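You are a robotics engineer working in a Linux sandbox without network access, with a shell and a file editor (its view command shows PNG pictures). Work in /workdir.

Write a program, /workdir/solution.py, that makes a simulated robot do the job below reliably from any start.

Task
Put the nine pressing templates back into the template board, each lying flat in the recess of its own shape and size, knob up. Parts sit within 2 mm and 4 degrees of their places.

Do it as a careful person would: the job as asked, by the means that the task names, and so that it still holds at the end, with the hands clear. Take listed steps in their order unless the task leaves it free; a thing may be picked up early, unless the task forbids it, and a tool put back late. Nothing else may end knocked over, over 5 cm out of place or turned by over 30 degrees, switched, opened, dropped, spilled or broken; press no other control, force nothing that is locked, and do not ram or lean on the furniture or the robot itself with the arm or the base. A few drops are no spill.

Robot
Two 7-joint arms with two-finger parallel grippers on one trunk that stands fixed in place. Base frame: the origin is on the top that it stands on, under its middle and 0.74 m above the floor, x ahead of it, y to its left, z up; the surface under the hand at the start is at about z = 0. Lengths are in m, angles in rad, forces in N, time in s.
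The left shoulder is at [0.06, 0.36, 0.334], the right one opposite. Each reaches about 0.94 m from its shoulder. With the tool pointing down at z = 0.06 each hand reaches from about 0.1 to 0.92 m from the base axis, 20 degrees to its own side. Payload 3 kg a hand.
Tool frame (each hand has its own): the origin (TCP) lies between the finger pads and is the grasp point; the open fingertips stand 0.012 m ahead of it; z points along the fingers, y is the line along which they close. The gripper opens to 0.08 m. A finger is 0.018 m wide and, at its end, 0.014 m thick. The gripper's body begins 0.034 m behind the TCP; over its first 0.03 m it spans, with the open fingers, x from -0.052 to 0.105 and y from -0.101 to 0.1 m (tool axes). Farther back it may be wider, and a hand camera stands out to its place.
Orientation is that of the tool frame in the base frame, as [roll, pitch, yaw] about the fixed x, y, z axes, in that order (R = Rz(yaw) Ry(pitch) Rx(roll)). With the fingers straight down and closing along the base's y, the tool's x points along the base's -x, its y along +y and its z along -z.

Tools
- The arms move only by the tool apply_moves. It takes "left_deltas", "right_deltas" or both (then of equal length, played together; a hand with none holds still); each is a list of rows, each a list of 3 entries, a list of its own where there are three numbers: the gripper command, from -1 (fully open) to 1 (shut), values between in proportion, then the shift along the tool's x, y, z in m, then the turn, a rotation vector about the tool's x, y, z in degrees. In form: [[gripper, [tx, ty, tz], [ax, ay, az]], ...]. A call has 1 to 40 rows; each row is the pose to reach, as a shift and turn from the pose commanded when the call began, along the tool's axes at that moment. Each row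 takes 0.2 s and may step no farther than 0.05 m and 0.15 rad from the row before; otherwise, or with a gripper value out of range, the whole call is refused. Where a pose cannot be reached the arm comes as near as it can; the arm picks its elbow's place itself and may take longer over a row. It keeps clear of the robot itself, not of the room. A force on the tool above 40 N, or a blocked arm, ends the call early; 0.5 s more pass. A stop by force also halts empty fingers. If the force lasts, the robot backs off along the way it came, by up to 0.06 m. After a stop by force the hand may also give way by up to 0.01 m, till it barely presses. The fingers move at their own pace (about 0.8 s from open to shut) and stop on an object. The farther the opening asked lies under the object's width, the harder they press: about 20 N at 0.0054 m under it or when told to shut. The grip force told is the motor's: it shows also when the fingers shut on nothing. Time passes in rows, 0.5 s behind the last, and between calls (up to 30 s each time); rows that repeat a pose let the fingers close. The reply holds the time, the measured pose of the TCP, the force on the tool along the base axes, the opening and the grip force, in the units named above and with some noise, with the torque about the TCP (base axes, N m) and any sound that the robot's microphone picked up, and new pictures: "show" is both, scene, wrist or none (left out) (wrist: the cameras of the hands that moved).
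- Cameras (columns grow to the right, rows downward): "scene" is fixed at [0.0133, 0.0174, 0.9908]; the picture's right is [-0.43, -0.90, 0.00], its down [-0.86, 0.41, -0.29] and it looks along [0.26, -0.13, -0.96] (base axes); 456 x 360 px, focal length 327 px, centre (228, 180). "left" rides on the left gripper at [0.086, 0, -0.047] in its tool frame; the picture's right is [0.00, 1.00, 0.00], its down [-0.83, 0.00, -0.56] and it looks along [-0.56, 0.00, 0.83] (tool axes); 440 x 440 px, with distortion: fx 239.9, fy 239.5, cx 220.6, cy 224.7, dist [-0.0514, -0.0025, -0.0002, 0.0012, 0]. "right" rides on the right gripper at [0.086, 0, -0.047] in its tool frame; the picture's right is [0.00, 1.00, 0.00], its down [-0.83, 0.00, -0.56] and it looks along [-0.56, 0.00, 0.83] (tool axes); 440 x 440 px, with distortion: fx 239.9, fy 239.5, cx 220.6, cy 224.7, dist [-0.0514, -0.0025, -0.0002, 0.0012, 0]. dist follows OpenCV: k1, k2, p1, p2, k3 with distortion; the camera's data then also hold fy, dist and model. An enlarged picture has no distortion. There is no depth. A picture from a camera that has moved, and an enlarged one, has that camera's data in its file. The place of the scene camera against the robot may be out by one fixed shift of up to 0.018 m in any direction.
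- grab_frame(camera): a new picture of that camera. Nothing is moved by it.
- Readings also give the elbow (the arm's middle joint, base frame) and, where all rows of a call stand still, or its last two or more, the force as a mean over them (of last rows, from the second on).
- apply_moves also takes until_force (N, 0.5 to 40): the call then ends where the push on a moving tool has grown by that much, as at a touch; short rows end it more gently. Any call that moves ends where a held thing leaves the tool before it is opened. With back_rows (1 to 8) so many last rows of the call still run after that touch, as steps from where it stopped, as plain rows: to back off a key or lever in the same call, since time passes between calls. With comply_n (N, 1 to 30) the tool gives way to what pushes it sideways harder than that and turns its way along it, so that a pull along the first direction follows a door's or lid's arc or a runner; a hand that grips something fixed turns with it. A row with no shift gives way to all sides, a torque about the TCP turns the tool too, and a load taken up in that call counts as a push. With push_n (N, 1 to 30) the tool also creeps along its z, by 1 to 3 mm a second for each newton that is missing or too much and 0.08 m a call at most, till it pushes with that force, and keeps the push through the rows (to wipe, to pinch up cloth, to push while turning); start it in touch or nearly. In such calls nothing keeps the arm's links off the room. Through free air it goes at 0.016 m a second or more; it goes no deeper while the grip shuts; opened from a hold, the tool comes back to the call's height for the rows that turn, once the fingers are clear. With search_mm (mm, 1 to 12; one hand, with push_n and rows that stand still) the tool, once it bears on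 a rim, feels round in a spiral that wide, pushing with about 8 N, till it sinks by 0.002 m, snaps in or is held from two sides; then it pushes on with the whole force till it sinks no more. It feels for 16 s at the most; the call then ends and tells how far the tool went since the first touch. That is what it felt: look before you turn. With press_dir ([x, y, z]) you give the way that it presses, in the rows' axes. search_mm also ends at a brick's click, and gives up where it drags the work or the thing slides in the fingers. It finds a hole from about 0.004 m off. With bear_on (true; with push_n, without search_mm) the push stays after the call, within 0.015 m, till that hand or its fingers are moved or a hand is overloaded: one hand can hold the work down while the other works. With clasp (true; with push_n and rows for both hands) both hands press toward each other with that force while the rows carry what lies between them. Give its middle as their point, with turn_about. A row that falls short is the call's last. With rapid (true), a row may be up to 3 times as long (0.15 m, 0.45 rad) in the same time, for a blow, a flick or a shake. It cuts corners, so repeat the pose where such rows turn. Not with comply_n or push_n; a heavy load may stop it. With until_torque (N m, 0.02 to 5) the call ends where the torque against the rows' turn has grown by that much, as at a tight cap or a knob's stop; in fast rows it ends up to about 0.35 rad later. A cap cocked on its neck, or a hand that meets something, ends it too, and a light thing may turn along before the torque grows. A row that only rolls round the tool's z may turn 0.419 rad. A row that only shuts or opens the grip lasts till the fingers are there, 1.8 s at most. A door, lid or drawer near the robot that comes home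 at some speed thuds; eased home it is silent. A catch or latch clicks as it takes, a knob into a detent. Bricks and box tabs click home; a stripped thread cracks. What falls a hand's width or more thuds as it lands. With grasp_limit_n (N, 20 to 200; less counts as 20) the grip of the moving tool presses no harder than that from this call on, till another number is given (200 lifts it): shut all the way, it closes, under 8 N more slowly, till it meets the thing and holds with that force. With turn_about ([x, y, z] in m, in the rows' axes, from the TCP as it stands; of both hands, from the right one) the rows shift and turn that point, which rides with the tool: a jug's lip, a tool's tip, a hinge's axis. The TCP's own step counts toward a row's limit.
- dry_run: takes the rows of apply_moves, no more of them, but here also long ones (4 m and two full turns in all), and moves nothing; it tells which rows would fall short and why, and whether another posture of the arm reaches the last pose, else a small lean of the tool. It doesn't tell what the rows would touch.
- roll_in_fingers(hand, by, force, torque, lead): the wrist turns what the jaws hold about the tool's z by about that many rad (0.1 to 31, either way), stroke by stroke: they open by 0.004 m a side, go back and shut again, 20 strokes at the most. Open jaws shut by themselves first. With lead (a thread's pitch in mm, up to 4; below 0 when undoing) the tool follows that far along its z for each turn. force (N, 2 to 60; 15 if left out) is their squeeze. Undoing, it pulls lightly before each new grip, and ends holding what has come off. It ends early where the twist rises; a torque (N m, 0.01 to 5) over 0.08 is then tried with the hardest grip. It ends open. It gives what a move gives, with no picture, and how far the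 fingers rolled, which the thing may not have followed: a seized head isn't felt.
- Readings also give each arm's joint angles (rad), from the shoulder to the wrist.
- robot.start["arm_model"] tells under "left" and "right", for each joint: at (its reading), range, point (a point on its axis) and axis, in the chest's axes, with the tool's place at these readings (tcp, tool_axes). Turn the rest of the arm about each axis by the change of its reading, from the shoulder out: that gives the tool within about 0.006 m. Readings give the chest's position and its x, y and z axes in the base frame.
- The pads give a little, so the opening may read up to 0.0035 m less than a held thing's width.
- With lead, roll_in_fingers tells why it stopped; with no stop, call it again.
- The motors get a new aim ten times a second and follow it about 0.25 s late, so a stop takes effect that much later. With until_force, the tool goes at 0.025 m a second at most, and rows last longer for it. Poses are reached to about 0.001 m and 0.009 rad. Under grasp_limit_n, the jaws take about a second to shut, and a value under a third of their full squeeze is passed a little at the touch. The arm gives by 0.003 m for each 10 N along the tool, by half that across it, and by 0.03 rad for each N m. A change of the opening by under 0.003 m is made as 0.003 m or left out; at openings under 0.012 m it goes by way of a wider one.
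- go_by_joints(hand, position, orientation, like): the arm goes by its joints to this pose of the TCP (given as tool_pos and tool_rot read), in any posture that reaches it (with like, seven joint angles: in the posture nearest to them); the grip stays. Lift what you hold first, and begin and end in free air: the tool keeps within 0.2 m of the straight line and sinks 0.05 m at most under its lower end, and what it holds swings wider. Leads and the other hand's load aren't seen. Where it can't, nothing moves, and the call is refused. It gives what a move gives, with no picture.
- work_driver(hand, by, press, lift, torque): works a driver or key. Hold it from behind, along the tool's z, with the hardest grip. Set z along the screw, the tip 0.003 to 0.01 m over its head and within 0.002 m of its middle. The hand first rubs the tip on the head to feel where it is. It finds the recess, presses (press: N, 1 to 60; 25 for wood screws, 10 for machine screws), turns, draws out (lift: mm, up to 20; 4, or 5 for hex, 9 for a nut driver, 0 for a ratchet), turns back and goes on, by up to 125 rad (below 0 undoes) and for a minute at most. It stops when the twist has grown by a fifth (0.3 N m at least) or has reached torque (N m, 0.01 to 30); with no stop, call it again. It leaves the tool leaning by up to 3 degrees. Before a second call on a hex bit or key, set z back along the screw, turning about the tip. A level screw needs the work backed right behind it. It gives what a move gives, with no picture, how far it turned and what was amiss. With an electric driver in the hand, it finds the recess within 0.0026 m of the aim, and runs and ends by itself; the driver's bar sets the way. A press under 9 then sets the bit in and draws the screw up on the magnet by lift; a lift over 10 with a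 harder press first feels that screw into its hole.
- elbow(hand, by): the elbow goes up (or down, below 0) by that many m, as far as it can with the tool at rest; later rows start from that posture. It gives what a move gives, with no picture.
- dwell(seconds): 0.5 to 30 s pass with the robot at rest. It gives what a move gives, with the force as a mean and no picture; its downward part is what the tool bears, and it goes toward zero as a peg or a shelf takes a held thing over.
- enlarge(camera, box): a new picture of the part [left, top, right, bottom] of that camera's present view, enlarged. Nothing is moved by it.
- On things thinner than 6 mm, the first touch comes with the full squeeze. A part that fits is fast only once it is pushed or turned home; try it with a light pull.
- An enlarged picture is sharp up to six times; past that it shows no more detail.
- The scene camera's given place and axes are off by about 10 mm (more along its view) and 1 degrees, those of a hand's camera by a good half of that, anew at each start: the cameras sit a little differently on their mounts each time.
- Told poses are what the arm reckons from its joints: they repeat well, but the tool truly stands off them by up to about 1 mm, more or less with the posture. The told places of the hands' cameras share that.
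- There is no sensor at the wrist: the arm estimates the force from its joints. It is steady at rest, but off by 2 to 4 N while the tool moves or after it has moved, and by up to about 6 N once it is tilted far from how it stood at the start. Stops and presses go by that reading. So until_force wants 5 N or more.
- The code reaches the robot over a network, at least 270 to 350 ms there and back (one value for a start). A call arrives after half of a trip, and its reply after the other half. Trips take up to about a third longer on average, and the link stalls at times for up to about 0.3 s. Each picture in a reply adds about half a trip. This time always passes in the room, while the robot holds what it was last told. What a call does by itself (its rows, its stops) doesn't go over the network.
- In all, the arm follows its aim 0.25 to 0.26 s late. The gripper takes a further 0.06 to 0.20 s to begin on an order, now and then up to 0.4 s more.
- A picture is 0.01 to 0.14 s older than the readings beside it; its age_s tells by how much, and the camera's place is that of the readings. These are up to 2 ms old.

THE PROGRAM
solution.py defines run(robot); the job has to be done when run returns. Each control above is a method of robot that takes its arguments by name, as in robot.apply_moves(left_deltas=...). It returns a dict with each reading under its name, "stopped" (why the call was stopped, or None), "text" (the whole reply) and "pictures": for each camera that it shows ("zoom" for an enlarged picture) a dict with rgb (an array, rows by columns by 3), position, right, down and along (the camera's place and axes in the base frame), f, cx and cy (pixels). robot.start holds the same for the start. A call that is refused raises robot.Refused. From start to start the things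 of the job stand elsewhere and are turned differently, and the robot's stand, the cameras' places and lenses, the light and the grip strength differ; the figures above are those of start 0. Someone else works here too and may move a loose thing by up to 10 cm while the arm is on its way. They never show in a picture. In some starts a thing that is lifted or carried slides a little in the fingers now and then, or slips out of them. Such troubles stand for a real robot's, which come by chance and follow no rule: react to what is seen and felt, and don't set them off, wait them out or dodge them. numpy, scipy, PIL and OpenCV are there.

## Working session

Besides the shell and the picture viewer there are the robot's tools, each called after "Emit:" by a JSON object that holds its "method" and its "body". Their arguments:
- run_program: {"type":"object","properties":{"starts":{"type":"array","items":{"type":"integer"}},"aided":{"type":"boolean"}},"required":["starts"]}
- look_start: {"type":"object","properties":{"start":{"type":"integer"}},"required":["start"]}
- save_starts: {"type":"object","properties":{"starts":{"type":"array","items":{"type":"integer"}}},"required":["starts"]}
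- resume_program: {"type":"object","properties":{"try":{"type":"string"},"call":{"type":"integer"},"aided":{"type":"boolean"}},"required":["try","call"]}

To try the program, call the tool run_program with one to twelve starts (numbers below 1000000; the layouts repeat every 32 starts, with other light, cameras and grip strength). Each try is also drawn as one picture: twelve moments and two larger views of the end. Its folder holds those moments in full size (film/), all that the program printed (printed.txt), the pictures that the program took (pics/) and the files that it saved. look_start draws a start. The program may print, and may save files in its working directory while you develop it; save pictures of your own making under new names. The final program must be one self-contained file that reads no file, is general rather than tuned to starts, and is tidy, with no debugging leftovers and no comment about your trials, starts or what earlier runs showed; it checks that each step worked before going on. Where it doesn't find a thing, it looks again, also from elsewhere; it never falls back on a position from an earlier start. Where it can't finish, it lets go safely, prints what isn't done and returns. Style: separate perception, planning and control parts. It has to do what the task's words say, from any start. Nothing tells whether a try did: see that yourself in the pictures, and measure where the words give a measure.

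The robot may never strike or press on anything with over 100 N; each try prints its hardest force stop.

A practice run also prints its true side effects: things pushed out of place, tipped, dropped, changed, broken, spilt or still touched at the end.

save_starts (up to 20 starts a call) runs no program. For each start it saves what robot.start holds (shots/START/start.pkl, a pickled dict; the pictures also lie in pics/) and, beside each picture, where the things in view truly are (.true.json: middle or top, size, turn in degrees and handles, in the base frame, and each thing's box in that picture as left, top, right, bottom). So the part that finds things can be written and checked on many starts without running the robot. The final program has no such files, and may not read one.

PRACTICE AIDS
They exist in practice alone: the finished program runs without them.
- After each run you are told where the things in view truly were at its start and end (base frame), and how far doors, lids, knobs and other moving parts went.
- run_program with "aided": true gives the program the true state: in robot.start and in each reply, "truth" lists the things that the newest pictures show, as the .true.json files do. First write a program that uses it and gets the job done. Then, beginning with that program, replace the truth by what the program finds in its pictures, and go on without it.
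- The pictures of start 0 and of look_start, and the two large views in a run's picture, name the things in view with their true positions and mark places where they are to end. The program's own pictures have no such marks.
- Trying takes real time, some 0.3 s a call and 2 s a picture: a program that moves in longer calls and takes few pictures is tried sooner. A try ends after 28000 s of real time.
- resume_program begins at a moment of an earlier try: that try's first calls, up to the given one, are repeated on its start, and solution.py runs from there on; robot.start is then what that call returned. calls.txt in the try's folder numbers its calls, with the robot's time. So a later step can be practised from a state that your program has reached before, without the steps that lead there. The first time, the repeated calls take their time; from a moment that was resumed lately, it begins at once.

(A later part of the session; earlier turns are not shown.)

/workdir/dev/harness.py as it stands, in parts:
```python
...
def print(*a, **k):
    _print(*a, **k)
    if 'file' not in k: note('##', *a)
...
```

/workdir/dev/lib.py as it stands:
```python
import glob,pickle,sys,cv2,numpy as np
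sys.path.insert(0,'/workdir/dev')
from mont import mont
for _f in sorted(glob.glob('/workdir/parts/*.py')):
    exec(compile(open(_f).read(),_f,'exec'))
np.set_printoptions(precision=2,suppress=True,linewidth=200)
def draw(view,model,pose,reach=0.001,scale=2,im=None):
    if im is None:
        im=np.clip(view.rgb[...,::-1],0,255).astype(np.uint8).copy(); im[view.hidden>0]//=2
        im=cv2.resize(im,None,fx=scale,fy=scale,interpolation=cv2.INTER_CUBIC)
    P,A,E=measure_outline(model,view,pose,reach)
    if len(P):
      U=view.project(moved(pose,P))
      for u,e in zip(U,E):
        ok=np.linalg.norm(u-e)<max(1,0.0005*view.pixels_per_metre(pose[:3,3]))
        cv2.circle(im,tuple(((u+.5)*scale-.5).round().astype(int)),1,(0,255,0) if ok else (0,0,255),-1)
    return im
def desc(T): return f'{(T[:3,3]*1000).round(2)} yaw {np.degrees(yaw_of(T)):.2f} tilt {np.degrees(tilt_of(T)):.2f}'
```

```bash
cd /workdir && ls dev runs | head -150 | tr '\n' ' '; echo; cat dev/harness.py dev/build.sh dev/xb.sh dev/sum.sh dev/rp.py dev/x_common.py
```

```text
dev: 60_job_old.txt build.sh col.py e10.py e11.py e12.py e13.py e14.py e15.py e16.py e17.py e18.py e19.py e20.py e21.py e22.py e23.py e24.py e25.py ed.py explore_base.py gbj.pkl harness.py kin.py kin0.py layouts.py lib.py m1.py m2.py mont.py rp.py show.py sum.sh t1.py t2.py t3.py t4.py t5.py t6.py t7.py t8.py t9.py v1.py v2.py v3.py v4.py x.npy x_common.py xb.sh  runs: 002_start1 004_start0 005_start0 006_start0 007_start0 008_start0 009_start0 010_start0 011_start0 012_start0 013_start24 014_start24 015_start0 015_start24 015_start6 016_start20 017_start12 017_start13 017_start20 017_start6 


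# ===== development harness (not part of the final program) =====
import pickle, time, traceback
np.set_printoptions(precision=2, suppress=True, linewidth=200)
LOG, EVENTS, STATE = [], [], {'truth': {}, 'pic': -1}
def desc(T): return f'{(T[:3,3]*1000).round(1)} y{np.degrees(yaw_of(T)):.1f} t{np.degrees(tilt_of(T)):.1f}'
def sdesc(T):
    s = to_step(T); return f'{(s[:3]*1000).round(1)} {np.degrees(s[3:]).round(1)}'
_notes = open('notes.txt', 'w')
def note(*a): print(f"[{STATE.get('t',0):.0f}s c{len(LOG)} p{STATE['pic']}]", *a, file=_notes, flush=True)
_print = print
def print(*a, **k):
    _print(*a, **k)
    if 'file' not in k: note('##', *a)
class Logged:
    def __init__(s, robot):
        s._r, s.start, s.Refused = robot, robot.start, robot.Refused
    def __getattr__(s, name):
        def f(**k):
            try: r = getattr(s._r, name)(**k)
            except s._r.Refused as e:
                LOG.append((name, k, str(e))); note('REFUSED', name, e); raise
            LOG.append((name, k, {a: b for a, b in r.items() if a != 'pictures'}))
            STATE['t'] = r.get('time_s', STATE.get('t', 0))
            if r.get('pictures'): STATE['pic'] += 1
            for t in r.get('truth') or []: STATE['truth'][t['name']] = t
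            if name == 'dry_run' and 'every row is in' not in r['text']: note('DRY', r['text'][:300])
            if r.get('stopped'): note('stopped', name, r['stopped'][:80])
            if name == 'go_by_joints':
                d = np.array(r[k['hand'] + '_joint angles']) - k['like']
                if abs(d).max() > 0.2: note('posture off', np.array(k['like']), d)
            return r
        return f
PICS = []
_vinit = View.__init__
def _view_init(s, picture, *a):
    _vinit(s, picture, *a); s.id = len(PICS); PICS.append(({k: v for k, v in picture.items() if k != 'rgb'}, cv2.imencode('.png', np.asarray(picture['rgb']))[1], a))
View.__init__ = _view_init
def freeze(x):
    if isinstance(x, View): return ('view', x.id, x.pose.copy(), x.grey.copy(), np.packbits(x.hidden))
    if isinstance(x, Template): return ('template', x.name)
    if isinstance(x, Fit): return ('fit', x.pose, x.support, x.count, x.information)
    if isinstance(x, Grid): return ('grid', x.corner, x.cell, x.shape)
    if isinstance(x, (list, tuple, set)): return [freeze(v) for v in x]
    if isinstance(x, dict): return [(freeze(k), freeze(v)) for k, v in x.items()]
    return x.copy() if isinstance(x, np.ndarray) else x
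def truth_of(name):
    t = STATE['truth'].get(name + ' template')
    return '' if t is None else f"TRUE {np.array(t['centre'])*1000} y{t['yaw']} t{t.get('tilt')}"
def spy(name, tell, owner=None):
    f = getattr(owner, name) if owner else globals()[name]
    def g(*a, **k):
        t0 = time.time(); before = freeze(a[1:] if owner else a)
        r = f(*a, **k)
        if not owner and name in ('fit_grip', 'is_seated', 'fit_seated', 'refit_template', 'calibrate_mount'): EVENTS.append((name, before, freeze(r), dict(STATE['truth'])))
        text = tell(r, *a)
        if text: note(name, text, f'({time.time()-t0:.1f}s)')
        return r
    setattr(owner, name, g) if owner else globals().__setitem__(name, g)
def _seated(r, t, view, board):
    seat = board @ t.seat; m = TemplateModel(t, sunk=True); f = fit_pose(m, [view], seat, SEAT_PLAY, CLOSE_SEARCH[1:]); g = fit_pose(m, [view], f.pose, SEAT_LEEWAY, CLOSE_SEARCH[1:])
    return f'{t.name} {r} sup {f.support:.2f} n{f.count} {sdesc(inverse(seat) @ f.pose)} tilt {np.degrees(tilt_of(inverse(board) @ g.pose)):.1f} {truth_of(t.name)}'
def _farseated(r, t, views, board):
    if len(views) == 1: return
    return f'{t.name} ' + ('None' if r is None else f'sup {r.support:.2f} n{r.count} {sdesc(inverse(board @ t.seat) @ r.pose)}') + f' {truth_of(t.name)}'
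def _board(r, job, view, extra=()):
    if r is None: return 'None'
    EVENTS.append(('sight_board', freeze([view, job.seated, list(job.loose.items()) + list(extra)]), r, dict(STATE['truth'])))
    f = fit_pose(job.board_model(extra), [view], r, FLAT, CLOSE_SEARCH[-1:])
    return f'{desc(r)} sup {f.support:.2f} n{f.count}'
spy('fit_grip', lambda r, t, v, g: f'{t.name} sup {r.support:.2f} n{r.count} change {sdesc(inverse(g) @ inverse(v.tool) @ r.pose)} w{v.opening}')
spy('is_seated', _seated)
spy('fit_seated', _farseated)
spy('refit_template', lambda r, t, v, g: f'{t.name} ' + ('None' if r is None else f'sup {r.support:.2f} n{r.count} {desc(r.pose)} {truth_of(t.name)}'))
spy('calibrate_mount', lambda r, s: f'{sdesc(r[0])} board {desc(r[1])} {[(round(f.support, 2), f.count) for _, f in s]}')
spy('search', lambda r, job, t, *a: f'{t.name} {desc(job.loose[t]) if r else None}', Job)
spy('plan', lambda r, job, t, spots: (spots or r.hand is None) and f'{t.name} {r.cost:.1f} {r.hand} lean {0 if r.hand is None else np.pi - tilt_of(r.grasp):.2f} spot {None if r.spot is None else desc(r.spot)}', Job)
spy('sight_board', _board, Job)
spy('search_moved_board', lambda r, *a: 'None' if r is None else desc(r), Job)
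spy('plan_route', lambda r, room, h, g, l, ref: (r is None or len(ref)) and f'{h} refused {len(ref)} stops {r and len(r)} from {room.joints[h]} to {g}')
spy('lower', lambda r, job, st, pose, ab: f'height {r*1000:.1f} off {sdesc(inverse(pose) @ job.arms.tool(job.load.hand) @ job.load.grip)} F{job.arms.readings[job.load.hand + "_force"]} q{job.arms.joints(job.load.hand)}', Job)
def _heights(r, job):
    EVENTS.append(('survey', freeze([job.loose, job.room.board, job.bare, job.table_grid, job.cameras.mounts, job.cameras.greys]), None, dict(STATE['truth'])))
spy('survey', _heights, Job)
spy('map_heights', lambda r, *a: EVENTS.append(('heights', None, r, None)))
_run = run
def run(robot):
    try:
        _run(Logged(robot))
    except Exception:
        traceback.print_exc(); note(traceback.format_exc()); raise
    finally:
        pickle.dump(dict(log=LOG, events=EVENTS, pics=PICS, start={k: v for k, v in robot.start.items() if k != 'pictures'}), open('log.pkl', 'wb'))
#!/bin/sh
cd /workdir; cat parts/*.py > solution.py
[ "$1" = final ] || cat dev/harness.py >> solution.py
python3 -c "import ast;ast.parse(open('solution.py').read())" && wc -l solution.py
#!/bin/sh
cd /workdir; cat parts/*.py dev/harness.py dev/x_common.py "$1" > solution.py; python3 -c "import ast;ast.parse(open('solution.py').read())"
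#!/bin/sh
# summary of runs: sh dev/sum.sh 017
cd /workdir
for d in runs/$1_start*; do echo "== $d: $(grep -c 'in its recess' $d/notes.txt) seated, $(tail -1 $d/notes.txt | cut -c1-90)"; grep -E '##|REFUSED|DRY|Traceback|Error|spot \[|None \(|False|posture off' $d/notes.txt | grep -vE 'in its recess|spot None|All templates' | cut -c1-${2:-150}; done
from lib import *
TN={t.name:t for t in TEMPLATES}
class Run:
    def __init__(s,n):
        n,_,k=str(n).partition("_");s.dir=glob.glob(f"/workdir/runs/{int(n):03d}_start{k or chr(42)}")[0];d=pickle.load(open(s.dir+'/log.pkl','rb'));s.log,s.events,s.pics,s.start=d['log'],d['events'],d['pics'],d['start']
    def view(s,i):
        p,png,a=s.pics[i];v=View(dict(p,rgb=cv2.imdecode(png,1)),*a);v.id=i;return v
    def thaw(s,x):
        if isinstance(x,tuple) and x and isinstance(x[0],str):
            if x[0]=='view':
                v=s.view(x[1]);v.pose,v.grey=x[2],x[3];v.hidden=np.unpackbits(x[4])[:v.hidden.size].reshape(v.hidden.shape);return v
            if x[0]=='template': return TN[x[1]]
            if x[0]=='fit': return Fit(*x[1:])
            if x[0]=='grid': return Grid(*x[1:])
        if isinstance(x,(list,tuple)): return [s.thaw(v) for v in x]
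        return x
    def ev(s,name): return [(s.thaw(a),s.thaw(r),T) for n,a,r,T in s.events if n==name]
def sdesc(T):
    s=to_step(T); return f'{(s[:3]*1000).round(1)} {np.degrees(s[3:]).round(1)}'
def label(im,t,y=16):
    cv2.putText(im,t,(3,y),0,0.55,(0,0,0),3);cv2.putText(im,t,(3,y),0,0.55,(0,255,255),1);return im
def crop(im,v,pt,half,scale=2,size=400):
    c=v.project(pt)*scale;r=half*v.pixels_per_metre(pt)*scale;k=size/2/r
    return cv2.warpAffine(im,np.array([[k,0,size/2-k*c[0]],[0,k,size/2-k*c[1]]]),(size,size),flags=cv2.INTER_AREA)
def hmap(H,T=None,k=5):
    im=cv2.applyColorMap(np.clip(H/0.28*255,0,255).astype(np.uint8),cv2.COLORMAP_TURBO);im[H==0]=200
    im=cv2.resize(im,None,fx=k,fy=k,interpolation=cv2.INTER_NEAREST)
    for n,t in (T or {}).items():
        c=np.array([[1,1],[1,-1],[-1,-1],[-1,1]])*np.array(t['size'][:2])/2@rot_z(np.radians(t['yaw']))[:2,:2].T+t['centre'][:2]
        cv2.polylines(im,[((ROOM_GRID.index(c)[:,::-1]+.5)*k).astype(int)],True,(0,0,0))
    return np.ascontiguousarray(im[::-1,::-1])[k*15:-k*15,k*15:-k*5]
def truth_setup(job, robot):
    T = dict(STATE['truth']); T.update({t['name']: t for t in robot.start['truth']})
    b = T['template board']; job.room.board = flat_pose(*b['centre'][:2], 0.019, np.radians(b['yaw']))
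    P = ROOM_GRID.points(); H = np.clip((P[..., 0] - b['centre'][0] - 0.125) * 1.43, 0, 0.28)
    H = np.maximum(H, 0.09 * ((np.abs(P[..., 1] - b['centre'][1]) > 0.32) & (P[..., 0] > 0.25)))
    job.room.set_heights(H)
    return T
```

```bash
cd /workdir && cat dev/t8.py dev/v4.py dev/v1.py dev/ed.py; cat runs/017_start12/notes.txt | cut -c1-180 | head -70
```

```text
from lib import *
from layouts import things
import time
def truth_room(i):
    T=things(i);P=ROOM_GRID.points();H=np.zeros(ROOM_GRID.shape)
    for n,t in T.items():
        if n.endswith(' template') or n=='template board': continue
        loc=(P-t['centre'][:2])@rot_z(np.radians(t['yaw']))[:2,:2];s=np.array(t['size'])
        ins=(np.abs(loc)<s[:2]/2+0.005).all(-1);top=t['foot_top_z'][1]
        h=np.clip((loc[...,1]+s[1]/2+0.005)*1.43,0,top) if 'leaflet' in n else top
        H=np.maximum(H,ins*h)
    H[P[...,0]>0.78]=0.5
    r=Room();r.set_heights(H);b=T['template board'];r.board=flat_pose(*b['centre'][:2],0.019,np.radians(b['yaw']))
    s=pickle.load(open(f'shots/{i}/start.pkl','rb'));r.joints={h:np.array(s[h+'_joint angles']) for h in HANDS}
    r.resting=dict(r.joints)
    for h in HANDS: r.resting[h]=r.joints[h]=parking_stance(r,h).joints
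    poses={t:flat_pose(*T[t.name+' template']['centre'][:2],0,np.radians(T[t.name+' template']['yaw'])) for t in TEMPLATES if t.name+' template' in T}
    return r,poses
if __name__=='__main__':
  for i in map(int,sys.argv[1:]):
    r,poses=truth_room(i);print('start',i,r.board[:2,3],len(poses))
    for t,p in poses.items():
        t0=time.time();r.knobs=np.array([moved(q,(0,0,0.016)) for u,q in poses.items() if u is not t])
        spots=[flat_pose(*q[:2,3],0,0) for u,q in poses.items() if u is not t]
        keep=r.knobs;tr=plan_transfer(r,p,r.board@t.seat,[]);t1=time.time()
        if tr.hand is None:
            r.knobs=keep[:0];tr=plan_transfer(r,p,r.board@t.seat,spots)
        if tr.hand is None: print('  ',t.name,'NONE',p[:2,3]);continue
        a=stance_above(r,tr.hand,p@tr.grasp);b=stance_above(r,tr.hand,(r.board@t.seat if tr.spot is None else tr.spot)@tr.grasp)
        home=r.joints[tr.hand];r1=plan_route(r,tr.hand,a.joints,NO_SPHERES,[]);r.joints[tr.hand]=a.joints;L=load_spheres(t,inverse(tr.grasp));r2=plan_route(r,tr.hand,b.joints,L,[]);r3=plan_route(r,tr.hand,b.joints,L,[(np.ones(7)*9,)*2]*3);r.joints[tr.hand]=home
        if tr.cost>5.5 or not r1 or not r2 or not r3: print('  ',t.name[:8].ljust(8),p[:2,3],f'{tr.cost:.1f}',tr.hand,'lean',round(np.pi-tilt_of(tr.grasp),2),'SPOT' if tr.spot is not None else '',a.joints,r.gaps(tr.hand,a.joints[None])[0]*100,r1 and len(r1),r2 and len(r2),r3 and len(r3),f'{t1-t0:.1f} {time.time()-t1:.1f}')
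from rp import *
ims=[]
for n in sys.argv[1:]:
    r=Run(n);(loose,board,bare,grid,mounts,greys),_,T=r.ev('survey')[0];H=r.ev('heights')[-1][1]
    h=hmap(H,T,4)
    P=Grid(ROOM_GRID.corner-0.00375,0.0025,tuple(4*np.array(ROOM_GRID.shape))).points()
    B=ndimage.map_coordinates(bare.astype(float),np.moveaxis(grid.index(P),-1,0),order=0)[::-1,::-1][60:-60,60:-20]
    h[B>0]=(h[B>0]*0.5+(0,120,0)).astype(np.uint8)
    ims.append(label(h,n))
cv2.imwrite('../view/b.png',mont(ims,2))
from rp import *
r=Run(sys.argv[1])
ims=[]
for i in map(int,sys.argv[2:]):
    p,png,a=r.pics[i]; im=cv2.imdecode(png,1)[...,::-1].copy()
    ims.append(label(cv2.resize(im,(520,520),interpolation=cv2.INTER_CUBIC),f'{i} f{p["f"]:.0f} {im.shape[0]}'))
cv2.imwrite('../view/a.png',mont(ims,3))
def edit(p, *pairs):
    p='/workdir/'+p;s=open(p).read()
    for a,b in pairs:
        if isinstance(a,tuple):
            i=s.index(a[0]); j=s.index(a[1],i) if a[1] else len(s); s=s[:i]+b+s[j:]
        else:
            assert s.count(a)==1,(p,a,s.count(a)); s=s.replace(a,b)
    open(p,'w').write(s)
[82s c59 p18] calibrate_mount [-1.8  5.3  0.2] [ 0.   0.6 -0.6] board [ 314.6 -454.2   19. ] y-91.6 t0.0 [(0.83, 695), (0.88, 672), (0.73, 608), (0.75, 533), (0.76, 636), (0.73, 61
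[110s c68 p21] calibrate_mount [-2.6  5.1  0.4] [ 0.   0.6 -0.6] board [ 314.7 -455.    18.9] y-91.7 t0.0 [(0.82, 659), (0.73, 609), (0.67, 538), (0.83, 695), (0.75, 579), (0.73, 6
[110s c68 p21] search small pocket [ 180.5 -655.3    1.9] y17.9 t0.3 (2.1s)
[110s c68 p21] search medium pocket [ 244.7 -237.8    0.4] y-119.1 t0.2 (2.3s)
[110s c68 p21] search large pocket [ 289.7 -665.1    1.5] y106.1 t0.3 (1.6s)
[110s c68 p21] search red collar [  69.3 -608.6    0.1] y21.2 t0.5 (2.3s)
[110s c68 p21] search round pocket [ 445.7 -251.2    0.2] y-5.5 t0.5 (1.2s)
[110s c68 p21] search green collar [ 320.4 -214.1    0.5] y97.4 t0.4 (0.6s)
[110s c68 p21] search cuff [ 425.5 -705.4    0.5] y-86.0 t0.6 (2.4s)
[110s c68 p21] search placket [ 128.  -142.2    1.1] y0.9 t0.1 (4.4s)
[110s c68 p21] search flap [ 132.3 -463.7    0.7] y64.2 t0.4 (0.7s)
[110s c68 p21] plan flap inf None lean 0.00 spot None (0.3s)
[110s c68 p21] plan large pocket 0.3 right lean 0.00 spot None (0.4s)
[148s c72 p22] refit_template large pocket sup 1.00 n134 [ 289.7 -665.2    1.2] y105.8 t0.0 TRUE [ 291. -665.   12.] y106.0 t0 (0.0s)
[159s c79 p23] fit_grip large pocket sup 1.00 n78 change [ 0.  -0.7  0.1] [-0.   0.1 -0.1] w0.0148 (0.0s)
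[165s c82 p24] fit_grip large pocket sup 1.00 n77 change [ 0.4 -0.  -0. ] [ 0.1 -0.   0.1] w0.0148 (0.0s)
[165s c82 p24] sight_board [ 314.8 -454.7   19.2] y-91.6 t0.1 sup 0.87 n182 (0.0s)
[174s c88 p24] stopped apply_moves stopped in row 7 (right hand): the force on the tool changed by as much as was a
[174s c88 p24] lower height 0.4 off [0.  0.1 0.4] [ 0.  -0.   0.3] F[-0.5, 1.1, 0.6] q[-0.53  0.27  0.01  2.76 -0.05  0.11 -0.62] (13.5s)
[180s c92 p25] sight_board [ 314.9 -454.7   18.9] y-91.7 t0.0 sup 0.98 n129 (0.0s)
[180s c92 p25] is_seated large pocket True sup 1.00 n134 [-0.1  0.2  0.5] [0.  0.  0.4] tilt 0.1 TRUE [ 386. -544.   26.] y-91.0 t0 (0.0s)
[180s c92 p25] ## large pocket: in its recess
[180s c92 p25] plan small pocket 1.4 right lean 0.00 spot None (1.4s)
[187s c95 p26] refit_template small pocket sup 0.98 n88 [ 181.2 -654.9    0.6] y18.0 t0.0 TRUE [ 181. -655.   12.] y18.0 t0 (0.1s)
[198s c102 p26] ## small pocket: the fingers didn't close on the knob
[202s c104 p26] plan small pocket 1.3 right lean 0.00 spot None (1.3s)
[206s c107 p27] refit_template small pocket None (0.0s)
[208s c109 p28] search small pocket [  96.7 -661.4   -0.2] y22.8 t0.4 (1.4s)
[208s c109 p28] refit_template small pocket sup 0.99 n83 [  96.7 -661.5   -0.1] y22.9 t0.0 TRUE [  98. -662.   12.] y23.0 t0 (0.0s)
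[208s c109 p28] ## small pocket: it doesn't lie where it was seen before
[208s c109 p28] plan small pocket 2.4 right lean 0.00 spot None (2.6s)
[221s c114 p29] refit_template small pocket sup 0.99 n89 [  96.8 -661.5    0.7] y22.8 t0.0 TRUE [  98. -662.   12.] y23.0 t0 (0.1s)
[232s c121 p30] fit_grip small pocket sup 0.98 n40 change [ 0.3 -0.1 -0.2] [-0.  -0.  -0.1] w0.0145 (0.0s)
[232s c122 p30] REFUSED go_by_joints it found no way there; nothing moved
[232s c122 p30] plan_route right refused 1 stops 4 from [-0.65  0.41 -0.99  2.54 -2.36 -0.49 -1.66] to [ 0.   -0.07 -0.03  2.94  0.    0.27 -0.52] (0.2s)
[236s c124 p30] REFUSED go_by_joints it found no way there; nothing moved
[236s c124 p30] plan_route right refused 2 stops 4 from [ 0.07  0.33 -1.28  2.48 -1.94 -0.41 -0.68] to [ 0.   -0.07 -0.03  2.94  0.    0.27 -0.52] (1.3s)
[240s c126 p30] REFUSED go_by_joints it found no way there; nothing moved
[240s c126 p30] plan_route right refused 3 stops 3 from [ 0.38  0.56 -1.6   2.18 -2.08 -0.3  -0.09] to [ 0.   -0.07 -0.03  2.94  0.    0.27 -0.52] (1.0s)
[243s c128 p30] REFUSED go_by_joints it found no way there; nothing moved
[243s c128 p30] plan_route right refused 4 stops 4 from [ 0.38  0.64 -1.66  2.18 -2.37 -0.45  0.51] to [ 0.   -0.07 -0.03  2.94  0.    0.27 -0.52] (0.7s)
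[246s c130 p30] REFUSED go_by_joints it found no way there; nothing moved
[246s c130 p30] plan_route right refused 5 stops 3 from [ 0.41  0.66 -1.84  2.07 -2.39 -0.39  0.44] to [ 0.   -0.07 -0.03  2.94  0.    0.27 -0.52] (0.1s)
[255s c135 p31] fit_grip small pocket sup 0.93 n40 change [ 0.4  0.3 -0.4] [0.2 0.  0.1] w0.0145 (0.2s)
[255s c135 p31] sight_board [ 314.7 -454.7   19. ] y-91.7 t0.0 sup 0.89 n165 (0.0s)
[264s c141 p31] stopped apply_moves stopped in row 8 (right hand): the force on the tool changed by as much as was a
[264s c141 p31] lower height -0.5 off [-0.   0.1 -0.5] [-0.1  0.3  0.1] F[-1.0, 0.3, 0.2] q[-0.    0.22  0.01  2.89  0.17  0.04 -0.65] (14.9s)
[270s c145 p32] sight_board [ 314.8 -454.9   19.5] y-91.7 t0.2 sup 1.00 n123 (0.0s)
[270s c145 p32] is_seated small pocket True sup 0.98 n87 [-0.1 -0.4  0.2] [ 0.1 -0.   0.2] tilt 0.4 TRUE [ 391. -369.   26.] y-91.0 t0 (0.1s)
[270s c145 p32] ## small pocket: in its recess
[270s c145 p32] plan green collar 2.6 right lean 0.25 spot None (2.8s)
[277s c148 p33] refit_template green collar sup 1.00 n122 [ 321.  -213.6    0.9] y98.5 t0.0 TRUE [ 322. -215.   12.] y98.0 t0 (0.1s)
[292s c158 p34] fit_grip green collar sup 1.00 n57 change [-0.2  0.1 -0.1] [ 0.   0.1 -0.1] w0.0148 (0.0s)
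[298s c162 p35] fit_grip green collar sup 0.98 n56 change [ 0.4 -0.5  0.3] [-0.1 -0.1  0.1] w0.0148 (0.0s)
[298s c162 p35] sight_board [ 314.3 -455.    18.8] y-91.6 t0.0 sup 0.86 n159 (0.1s)
[305s c166 p35] stopped apply_moves stopped in row 8 (right hand): the force on the tool changed by as much as was a
[305s c166 p35] lower height 1.1 off [0.6 0.3 1.1] [ 0.2 -0.  -0. ] F[-1.5, 0.4, 0.5] q[-0.97  0.2   0.34  2.84  0.67  0.27  0.48] (9.8s)
[311s c170 p36] sight_board [ 314.3 -455.    19.1] y-91.6 t0.0 sup 0.95 n125 (0.0s)
[311s c170 p36] is_seated green collar True sup 0.98 n120 [ 0.8  0.  -0.2] [ 0.  -0.  -0.1] tilt 0.8 TRUE [ 312. -542.   26.] y-92.0 t0 (0.0s)
[311s c170 p36] ## green collar: in its recess
[311s c170 p36] plan round pocket 2.8 right lean 0.00 spot None (1.2s)
[317s c173 p37] refit_template round pocket sup 1.00 n126 [ 446.2 -251.5    1.3] y-5.6 t0.0 TRUE [ 446. -251.   12.] y-6.0 t0 (0.0s)
[332s c183 p38] fit_grip round pocket sup 0.97 n69 change [-0.  -0.4  0.1] [ 0.  -0.   0.1] w0.0148 (0.0s)
[336s c185 p38] REFUSED go_by_joints it found no way there; nothing moved
[336s c185 p38] plan_route right refused 1 stops 3 from [ 0.56 -0.44 -0.64  2.75 -0.8   0.24 -2.  ] to [ 0.51  0.28 -1.02  2.62 -2.58 -0.44 -2.9 ] (0.5s)
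[339s c187 p38] REFUSED go_by_joints it found no way there; nothing moved
[339s c187 p38] plan_route right refused 2 stops 4 from [ 0.68 -0.64 -0.74  2.71 -0.94  0.47 -2.76] to [ 0.51  0.28 -1.02  2.62 -2.58 -0.44 -2.9 ] (0.9s)
[350s c190 p38] posture off [-0.07  0.04 -0.29  2.5  -2.69 -0.46 -2.38] [-0.22  0.    0.23 -0.   -0.02 -0.    0.03]
[354s c193 p39] fit_grip round pocket sup 1.00 n70 change [-0.2  0.3 -0. ] [ 0.1 -0.1 -0.2] w0.0148 (0.0s)
[354s c193 p39] sight_board [ 314.6 -454.7   19.4] y-91.5 t0.1 sup 0.84 n269 (0.1s)
```

```bash
cd /workdir && sed -n 70,200p runs/017_start12/notes.txt | cut -c1-200; ls shots/12 shots/12/pics; python3 -c "
import json;d=json.load(open('shots/12/pics/000_scene.true.json'));print(json.dumps(d)[:3000])"
```

```text
[354s c193 p39] sight_board [ 314.6 -454.7   19.4] y-91.5 t0.1 sup 0.84 n269 (0.1s)
[363s c199 p39] stopped apply_moves stopped in row 8 (right hand): the force on the tool changed by as much as was a
[363s c199 p39] lower height 0.5 off [-0.2 -0.1  0.5] [-0.2  0.  -0.1] F[-0.9, 0.6, 1.5] q[ 0.02  0.39 -0.57  2.63 -2.3  -0.27 -3.23] (13.0s)
[369s c203 p40] sight_board [ 314.3 -455.1   19.3] y-91.6 t0.0 sup 0.90 n183 (0.0s)
[369s c203 p40] is_seated round pocket True sup 1.00 n126 [ 0.1 -0.2  0.1] [ 0. -0.  0.] tilt 0.1 TRUE [ 315. -454.   26.] y-92.0 t0 (0.0s)
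[369s c203 p40] ## round pocket: in its recess
[369s c203 p40] plan medium pocket 2.9 right lean 0.25 spot None (2.3s)
[375s c206 p41] refit_template medium pocket sup 1.00 n117 [ 244.6 -237.9    1.7] y-119.2 t0.0 TRUE [ 245. -237.   12.] y-119.0 t0 (0.1s)
[390s c216 p42] fit_grip medium pocket sup 1.00 n45 change [ 0.4 -0.3 -0.5] [-0.1 -0.1 -0. ] w0.0148 (0.0s)
[390s c217 p42] REFUSED go_by_joints it found no way there; nothing moved
[390s c217 p42] plan_route right refused 1 stops 4 from [ 0.52  0.24 -0.37  2.69 -2.52 -0.47 -2.9 ] to [-0.04  0.05 -0.23  2.69 -0.    0.65 -0.07] (1.4s)
[395s c218 p42] stopped go_by_joints stopped (right hand): the held thing left the tool; the commanded pose is now th
[395s c218 p42] ## medium pocket: the move was stopped: stopped (right hand): the held thing left the tool; the commanded pose is now the measured one
[395s c218 p42] ## medium pocket: it has left the fingers
[406s c224 p43] search medium pocket [411.9 -21.8   1. ] y-70.9 t0.1 (0.2s)
[406s c224 p43] plan medium pocket 2.8 right lean 0.00 spot None (1.1s)
[413s c228 p44] refit_template medium pocket sup 1.00 n117 [414.1 -23.7  14.4] y-71.1 t0.0 TRUE [414. -23.  25.] y-71.0 t0 (0.1s)
[413s c228 p44] ## medium pocket: it doesn't lie where it was seen before
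[413s c228 p44] plan medium pocket 2.3 right lean 0.00 spot None (0.8s)
[418s c231 p45] refit_template medium pocket sup 1.00 n117 [413.9 -23.6  14.5] y-71.1 t0.0 TRUE [414. -23.  25.] y-71.0 t0 (0.0s)
[428s c238 p46] fit_grip medium pocket sup 1.00 n61 change [ 0.4 -0.1 -0.2] [ 0.3  0.1 -0.1] w0.0148 (0.0s)
[434s c242 p47] fit_grip medium pocket sup 1.00 n60 change [-0.5  0.4  0.1] [0.1 0.1 0.1] w0.0148 (0.0s)
[434s c242 p47] sight_board [ 314.2 -455.1   19.9] y-91.9 t0.1 sup 0.92 n109 (0.0s)
[444s c248 p47] lower height 0.2 off [-0.5  0.3  0.2] [ 0.1 -0.1 -0. ] F[1.8, 0.7, 3.6] q[-0.17  0.23 -0.07  2.86  0.15  0.06 -1.06] (15.0s)
[450s c252 p48] sight_board [ 314.9 -454.4   18.9] y-91.6 t0.0 sup 0.97 n37 (0.0s)
[450s c252 p48] is_seated medium pocket True sup 0.99 n116 [ 0.4 -0.2  0.2] [ 0.1 -0.  -0.2] tilt 0.4 TRUE [ 388. -457.   26.] y-92.0 t0 (0.1s)
[450s c252 p48] ## medium pocket: in its recess
[450s c252 p48] plan red collar 4.3 right lean 0.00 spot None (5.4s)
[465s c257 p49] refit_template red collar sup 1.00 n111 [  67.9 -607.5    0.3] y21.2 t0.0 TRUE [  70. -608.   12.] y21.0 t0 (0.0s)
[479s c267 p50] fit_grip red collar sup 0.85 n52 change [ 0.1  0.  -0. ] [-0.  -0.  -0.2] w0.0145 (0.2s)
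[490s c272 p51] fit_grip red collar sup 0.95 n58 change [ 0.5 -0.2 -0.5] [0.1 0.1 0.2] w0.0145 (0.0s)
[490s c272 p51] sight_board [ 314.5 -454.9   19.2] y-91.6 t0.1 sup 0.82 n120 (0.0s)
[496s c275 p51] stopped apply_moves stopped in row 8 (right hand): the force on the tool changed by as much as was a
[496s c275 p51] lower height -0.8 off [-0.4  0.1 -0.8] [ 0.1  0.2 -0.1] F[-1.8, -0.6, 3.1] q[ 0.31  0.35 -0.58  2.72 -2.13 -0.23  1.23] (7.5s)
[501s c279 p52] sight_board [ 314.5 -455.    19.2] y-91.7 t0.1 sup 0.98 n85 (0.0s)
[501s c279 p52] is_seated red collar True sup 0.97 n108 [-0.1 -0.5  0.3] [0.  0.1 0.1] tilt 0.6 TRUE [ 316. -367.   26.] y-92.0 t0 (0.0s)
[501s c279 p52] ## red collar: in its recess
[501s c279 p52] plan cuff 5.0 right lean 0.25 spot None (2.5s)
[512s c283 p53] refit_template cuff sup 1.00 n130 [ 425.9 -705.     1.2] y-85.8 t0.0 TRUE [ 426. -705.   12.] y-86.0 t0 (0.1s)
[524s c290 p54] fit_grip cuff sup 1.00 n58 change [0.4 0.1 0.1] [ 0.  -0.2  0.1] w0.0148 (0.0s)
[530s c293 p54] REFUSED go_by_joints it found no way there; nothing moved
[530s c293 p54] plan_route right refused 1 stops 2 from [-0.2   0.14 -0.17  2.59  1.35 -0.04 -2.56] to [ 0.06  0.17  0.24  2.72  2.79 -0.49 -3.35] (2.4s)
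[530s c294 p54] REFUSED go_by_joints it found no way there; nothing moved
[530s c294 p54] plan_route right refused 2 stops 4 from [-0.2   0.14 -0.17  2.59  1.35 -0.04 -2.56] to [ 0.06  0.17  0.24  2.72  2.79 -0.49 -3.35] (4.6s)
[530s c295 p54] REFUSED go_by_joints it found no way there; nothing moved
[530s c295 p54] plan_route right refused 3 stops 4 from [-0.2   0.14 -0.17  2.59  1.35 -0.04 -2.56] to [ 0.06  0.17  0.24  2.72  2.79 -0.49 -3.35] (2.7s)
[548s c298 p54] posture off [ 0.04 -0.4   0.    2.3   2.79 -0.42 -3.35] [ 0.19 -0.01 -0.11  0.03 -0.23 -0.02  0.24]
[548s c299 p54] REFUSED go_by_joints it found no way there; nothing moved
[548s c299 p54] plan_route right refused 4 stops 2 from [ 0.23 -0.41 -0.11  2.33  2.56 -0.45 -3.11] to [ 0.06  0.17  0.24  2.72  2.79 -0.49 -3.35] (0.0s)
[553s c303 p55] fit_grip cuff sup 0.95 n54 change [-0.2  0.1  0.8] [-0.1 -0.2  0.4] w0.0148 (0.1s)
[553s c303 p55] sight_board [ 314.8 -454.9   19.3] y-91.6 t0.1 sup 0.79 n110 (0.0s)
[563s c309 p55] stopped apply_moves stopped in row 8 (right hand): the force on the tool changed by as much as was a
[563s c309 p55] lower height 0.9 off [0.4 0.5 0.9] [-0.  -0.1  0.2] F[-1.4, 1.4, 1.6] q[ 0.17  0.38  0.2   2.75  2.47 -0.3  -2.96] (14.5s)
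[569s c313 p56] sight_board [ 314.7 -454.7   19.1] y-91.6 t0.1 sup 1.00 n88 (0.0s)
[569s c313 p56] is_seated cuff False sup 0.82 n107 [ 0.2  0.8 -0.1] [ 0.  -0.1  0.1] tilt 3.1 TRUE [ 244. -365.   26.] y-92.0 t0 (0.1s)
[569s c313 p56] refit_template cuff sup 0.95 n123 [ 243.8 -365.3   15. ] y-91.5 t0.0 TRUE [ 244. -365.   26.] y-92.0 t0 (0.1s)
[569s c313 p56] plan cuff 4.3 left lean 0.20 spot None (2.7s)
[588s c322 p58] REFUSED go_by_joints it found no way there; nothing moved
[588s c322 p58] plan_route left refused 1 stops 3 from [ 0.89 -0.27  0.6   2.45 -0.05  0.59  0.58] to [1.01 0.05 0.22 2.16 0.74 0.64 0.38] (0.1s)
[595s c327 p59] calibrate_mount [ 5.2  0.  -4.7] [0.1 0.1 0.2] board [ 315.  -455.7   18.6] y-91.3 t0.0 [(0.74, 259), (0.76, 284), (0.84, 309)] (0.1s)
[608s c333 p60] sight_board [ 316.4 -453.7   21.8] y-91.5 t0.0 sup 0.98 n120 (0.0s)
[608s c333 p60] is_seated cuff False sup 1.00 n113 [0.2 0.3 0.6] [ 0.1 -0.2  0. ] tilt 1.0 TRUE [ 244. -365.   26.] y-92.0 t0 (0.0s)
[608s c333 p60] refit_template cuff None (0.1s)
[610s c335 p61] search cuff None (5.2s)
[610s c335 p61] ## cuff: it isn't seen where it was
[622s c338 p62] search cuff [ 244.2 -365.     2.6] y-88.8 t0.1 (1.9s)
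[622s c338 p62] plan cuff inf None lean 0.00 spot None (0.1s)
[628s c341 p63] refit_template cuff sup 0.82 n107 [ 244.1 -365.5   19. ] y-90.7 t6.9 TRUE [ 244. -365.   26.] y-92.0 t0 (0.0s)
[630s c343 p64] search cuff [ 245.3 -365.8   21.4] y-91.4 t0.2 (4.0s)
[630s c343 p64] refit_template cuff sup 0.94 n122 [ 245.4 -366.2   22.1] y-91.0 t5.3 TRUE [ 244. -365.   26.] y-92.0 t0 (0.1s)
[630s c343 p64] ## cuff: no way to take it was found
[637s c344 p64] plan cuff 5.4 left lean 0.20 spot None (2.7s)
[646s c348 p65] refit_template cuff None (0.1s)
[649s c350 p66] search cuff None (4.2s)
[649s c350 p66] ## cuff: it isn't seen where it was
[659s c353 p67] search cuff None (2.1s)
[666s c356 p68] search cuff [ 240.  -363.6    1.6] y88.7 t0.2 (1.5s)
[666s c356 p68] plan cuff inf None lean 0.00 spot None (0.1s)
[671s c359 p69] refit_template cuff sup 0.66 n86 [ 243.5 -363.9   21.6] y88.5 t0.0 TRUE [ 244. -365.   26.] y-92.0 t0 (0.1s)
[674s c361 p70] search cuff [ 245.  -365.8   21.5] y-91.3 t0.2 (3.0s)
[674s c361 p70] refit_template cuff sup 0.95 n124 [ 245.  -366.2   22.3] y-90.8 t5.1 TRUE [ 244. -365.   26.] y-92.0 t0 (0.0s)
[674s c361 p70] ## cuff: no way to take it was found
[679s c362 p70] plan cuff 5.9 left lean 0.20 spot None (2.3s)
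[689s c366 p71] refit_template cuff None (0.1s)
[691s c368 p72] search cuff None (4.3s)
[691s c368 p72] ## cuff: it isn't seen where it was
[704s c372 p73] search cuff None (2.3s)
[710s c375 p74] search cuff [ 239.7 -363.6    1.5] y88.6 t0.2 (2.4s)
[710s c375 p74] plan cuff inf None lean 0.00 spot None (0.1s)
[717s c378 p75] refit_template cuff sup 0.58 n76 [ 243.9 -360.9   21.4] y88.5 t0.0 TRUE [ 244. -365.   26.] y-92.0 t0 (0.1s)
[719s c380 p76] search cuff [ 245.3 -365.7   21.4] y-91.3 t0.2 (4.4s)
[719s c380 p76] refit_template cuff sup 0.90 n117 [ 245.2 -365.5   22. ] y-91.4 t0.0 TRUE [ 244. -365.   26.] y-92.0 t0 (0.0s)
[719s c380 p76] ## cuff: no way to take it was found
[726s c381 p76] plan cuff 4.2 left lean 0.20 spot None (2.5s)
[736s c385 p77] refit_template cuff None (0.1s)
[738s c387 p78] search cuff None (3.9s)
[738s c387 p78] ## cuff: it isn't seen where it was
[738s c387 p78] plan placket 5.3 right lean 0.25 spot None (4.7s)
[752s c389 p78] stopped go_by_joints stopped (left hand): the force on the tool passed its limit at 45 N (the reading
[752s c389 p78] ## placket: the move was stopped: stopped (left hand): the force on the tool passed its limit at 45 N (the readings are from after the stop); the commanded pose is now the measured one
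[752s c389 p78] plan placket 5.3 right lean 0.25 spot None (4.3s)
[769s c395 p79] refit_template placket sup 1.00 n114 [ 128.4 -141.8    0.8] y1.5 t0.0 TRUE [ 129. -141.   12.] y2.0 t0 (0.1s)
[784s c405 p80] fit_grip placket sup 1.00 n57 change [ 0.3 -0.3  0.5] [-0.   0.   0.2] w0.0145 (0.0s)
[792s c408 p80] posture off [-0.64 -0.   -0.06  2.37 -2.74 -0.53 -2.98] [ 0.51  0.   -0.5  -0.   -0.01 -0.    0.01]
[795s c411 p81] fit_grip placket sup 1.00 n53 change [-1.  -0.2  0.1] [-0.6  4.9 -0.2] w0.0145 (0.2s)
[795s c411 p81] sight_board [ 314.2 -454.8   19.2] y-91.6 t0.0 sup 0.93 n107 (0.0s)
[805s c417 p81] stopped apply_moves stopped in row 8 (right hand): the force on the tool changed by as much as was a
[805s c417 p81] lower height 0.8 off [-0.5  0.3  0.8] [ 0.1  0.1 -0.2] F[-0.2, -0.9, 3.5] q[-0.59  0.34 -0.26  2.77 -2.33 -0.26 -3.36] (14.7s)
[810s c421 p82] sight_board [ 314.5 -455.2   19.8] y-91.7 t0.0 sup 0.91 n106 (0.0s)
[810s c421 p82] is_seated placket True sup 1.00 n111 [-0.2  0.2 -0.2] [-0.  -0.  -0.3] tilt 0.4 TRUE [ 241. -453.   26.] y-92.0 t0 (0.1s)
[810s c421 p82] ## placket: in its recess
[810s c421 p82] plan flap 9.1 right lean 1.00 spot [ 354.7 -655.     0. ] y30.0 t0.0 (2.5s)
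[822s c426 p83] refit_template flap sup 1.00 n106 [ 131.7 -463.6    0.7] y63.9 t0.0 TRUE [ 133. -464.   12.] y64.0 t0 (0.1s)
[848s c439 p83] stopped apply_moves stopped in row 13 (right hand): the force on the tool changed by as much as was 
[848s c439 p83] lower height 0.6 off [ 0.1 -0.6  0.6] [-0.4 -0.1  0.2] F[0.5, 1.1, 4.9] q[-1.07  0.63  0.    2.14  0.73  1.25  0.28] (15.4s)
[853s c441 p83] plan flap 1.9 right lean 0.25 spot None (1.8s)
[861s c445 p84] refit_template flap sup 1.00 n114 [ 355.  -655.1    1.3] y30.1 t0.0 TRUE [ 356. -656.   12.] y30.0 t0 (0.0s)
[874s c453 p84] stopped apply_moves stopped in row 7 (right hand): the held thing left the tool; the commanded pose 
[875s c455 p85] ## flap: the fingers are empty
[875s c455 p85] ## flap: it has left the fingers
[883s c460 p86] search flap None (1.0s)
[888s c463 p87] search flap None (0.9s)
[893s c466 p88] search flap None (0.0s)
[898s c469 p89] search flap None (0.6s)
[903s c472 p90] search flap None (0.0s)
[907s c475 p91] search flap None (1.7s)
[913s c478 p92] search flap None (1.7s)
[920s c481 p93] search flap None (1.7s)
[926s c484 p94] search flap None (1.3s)
[933s c487 p95] search flap None (0.9s)
[933s c487 p95] plan_route right refused 0 stops None from [-0.92 -0.44 -0.59  2.68 -0.23  1.06 -0.27] to [ 1.57 -0.24  0.86  2.71  0.06  1.89 -0.27] (4.9s)
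shots/12:
pics
start.pkl

shots/12/pics:
000_left.json
000_left.png
000_left.true.json
000_right.json
000_right.png
000_right.true.json
000_scene.json
000_scene.png
000_scene.true.json
{"time_s": 0.0, "things": [{"name": "template board", "centre": [0.315, -0.454, 0.01], "size": [0.272, 0.23, 0.019], "yaw": -92.0, "tilt": 0, "foot_top_z": [0.0, 0.019], "box": [126, 157, 231, 229]}, {"name": "cuff template", "centre": [0.426, -0.705, 0.012], "size": [0.072, 0.032, 0.024], "yaw": -86.0, "tilt": 0, "foot_top_z": [0.0, 0.024], "box": [187, 139, 203, 152]}, {"name": "placket template", "centre": [0.129, -0.141, 0.012], "size": [0.073, 0.024, 0.024], "yaw": 2.0, "tilt": 0, "foot_top_z": [0.0, 0.024], "box": [174, 272, 204, 289]}, {"name": "flap template", "centre": [0.133, -0.464, 0.012], "size": [0.064, 0.034, 0.024], "yaw": 64.0, "tilt": 0, "foot_top_z": [0.0, 0.024]}, {"name": "red collar template", "centre": [0.07, -0.608, 0.012], "size": [0.068, 0.04, 0.024], "yaw": 21.0, "tilt": 0, "foot_top_z": [0.0, 0.024], "box": [276, 178, 294, 190]}, {"name": "round pocket template", "centre": [0.446, -0.251, 0.012], "size": [0.052, 0.052, 0.024], "yaw": -6.0, "tilt": 0, "foot_top_z": [0.0, 0.024], "box": [94, 211, 119, 227]}, {"name": "green collar template", "centre": [0.322, -0.215, 0.012], "size": [0.068, 0.04, 0.024], "yaw": 98.0, "tilt": 0, "foot_top_z": [0.0, 0.024], "box": [131, 229, 148, 249]}, {"name": "small pocket template", "centre": [0.181, -0.655, 0.012], "size": [0.04, 0.044, 0.024], "yaw": 18.0, "tilt": 0, "foot_top_z": [0.0, 0.024]}, {"name": "medium pocket template", "centre": [0.245, -0.237, 0.012], "size": [0.047, 0.051, 0.024], "yaw": -119.0, "tilt": 0, "foot_top_z": [0.0, 0.024], "box": [155, 233, 178, 249]}, {"name": "large pocket template", "centre": [0.291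, -0.665, 0.012], "size": [0.054, 0.058, 0.024], "yaw": 106.0, "tilt": 0, "foot_top_z": [0.0, 0.024], "box": [217, 154, 236, 166]}, {"name": "cone stand leaflet", "centre": [0.586, 0.11, 0.133], "size": [0.42, 0.193, 0.265], "yaw": -90.0, "tilt": 0, "foot_top_z": [0.0, 0.265], "box": [0, 165, 57, 269]}, {"name": "cone cup", "centre": [0.412, -0.035, 0.007], "size": [0.058, 0.055, 0.013], "yaw": -90.0, "tilt": 0, "foot_top_z": [0.0, 0.013], "box": [49, 261, 75, 282]}, {"name": "cone cup", "centre": [0.412, -0.123, 0.007], "size": [0.058, 0.055, 0.013], "yaw": -90.0, "tilt": 0, "foot_top_z": [0.0, 0.013], "box": [74, 240, 99, 258]}, {"name": "felt pad", "centre": [0.303, -0.041, 0.021], "size": [0.044, 0.042, 0.006], "yaw": -90.0, "tilt": 0, "foot_top_z": [0.018, 0.024], "box": [90, 272, 110, 287]}, {"name": "cone stand base", "centre": [0.354, 0.11, 0.024], "size": [0.17, 0.1, 0.048], "yaw": -90.0, "tilt": 0, "foot_top_z": [0.0, 0.048], "box": [45, 286, 81, 303]}, {"name": "felt pad", "centre": [0.303, -0.109, 0.021], "size": [0.044, 0.042, 0.006], "yaw": -90.0, "tilt": 0, "foot_top_z": [0.018, 0.024], "box": [108, 254, 127, 268]}]}
```

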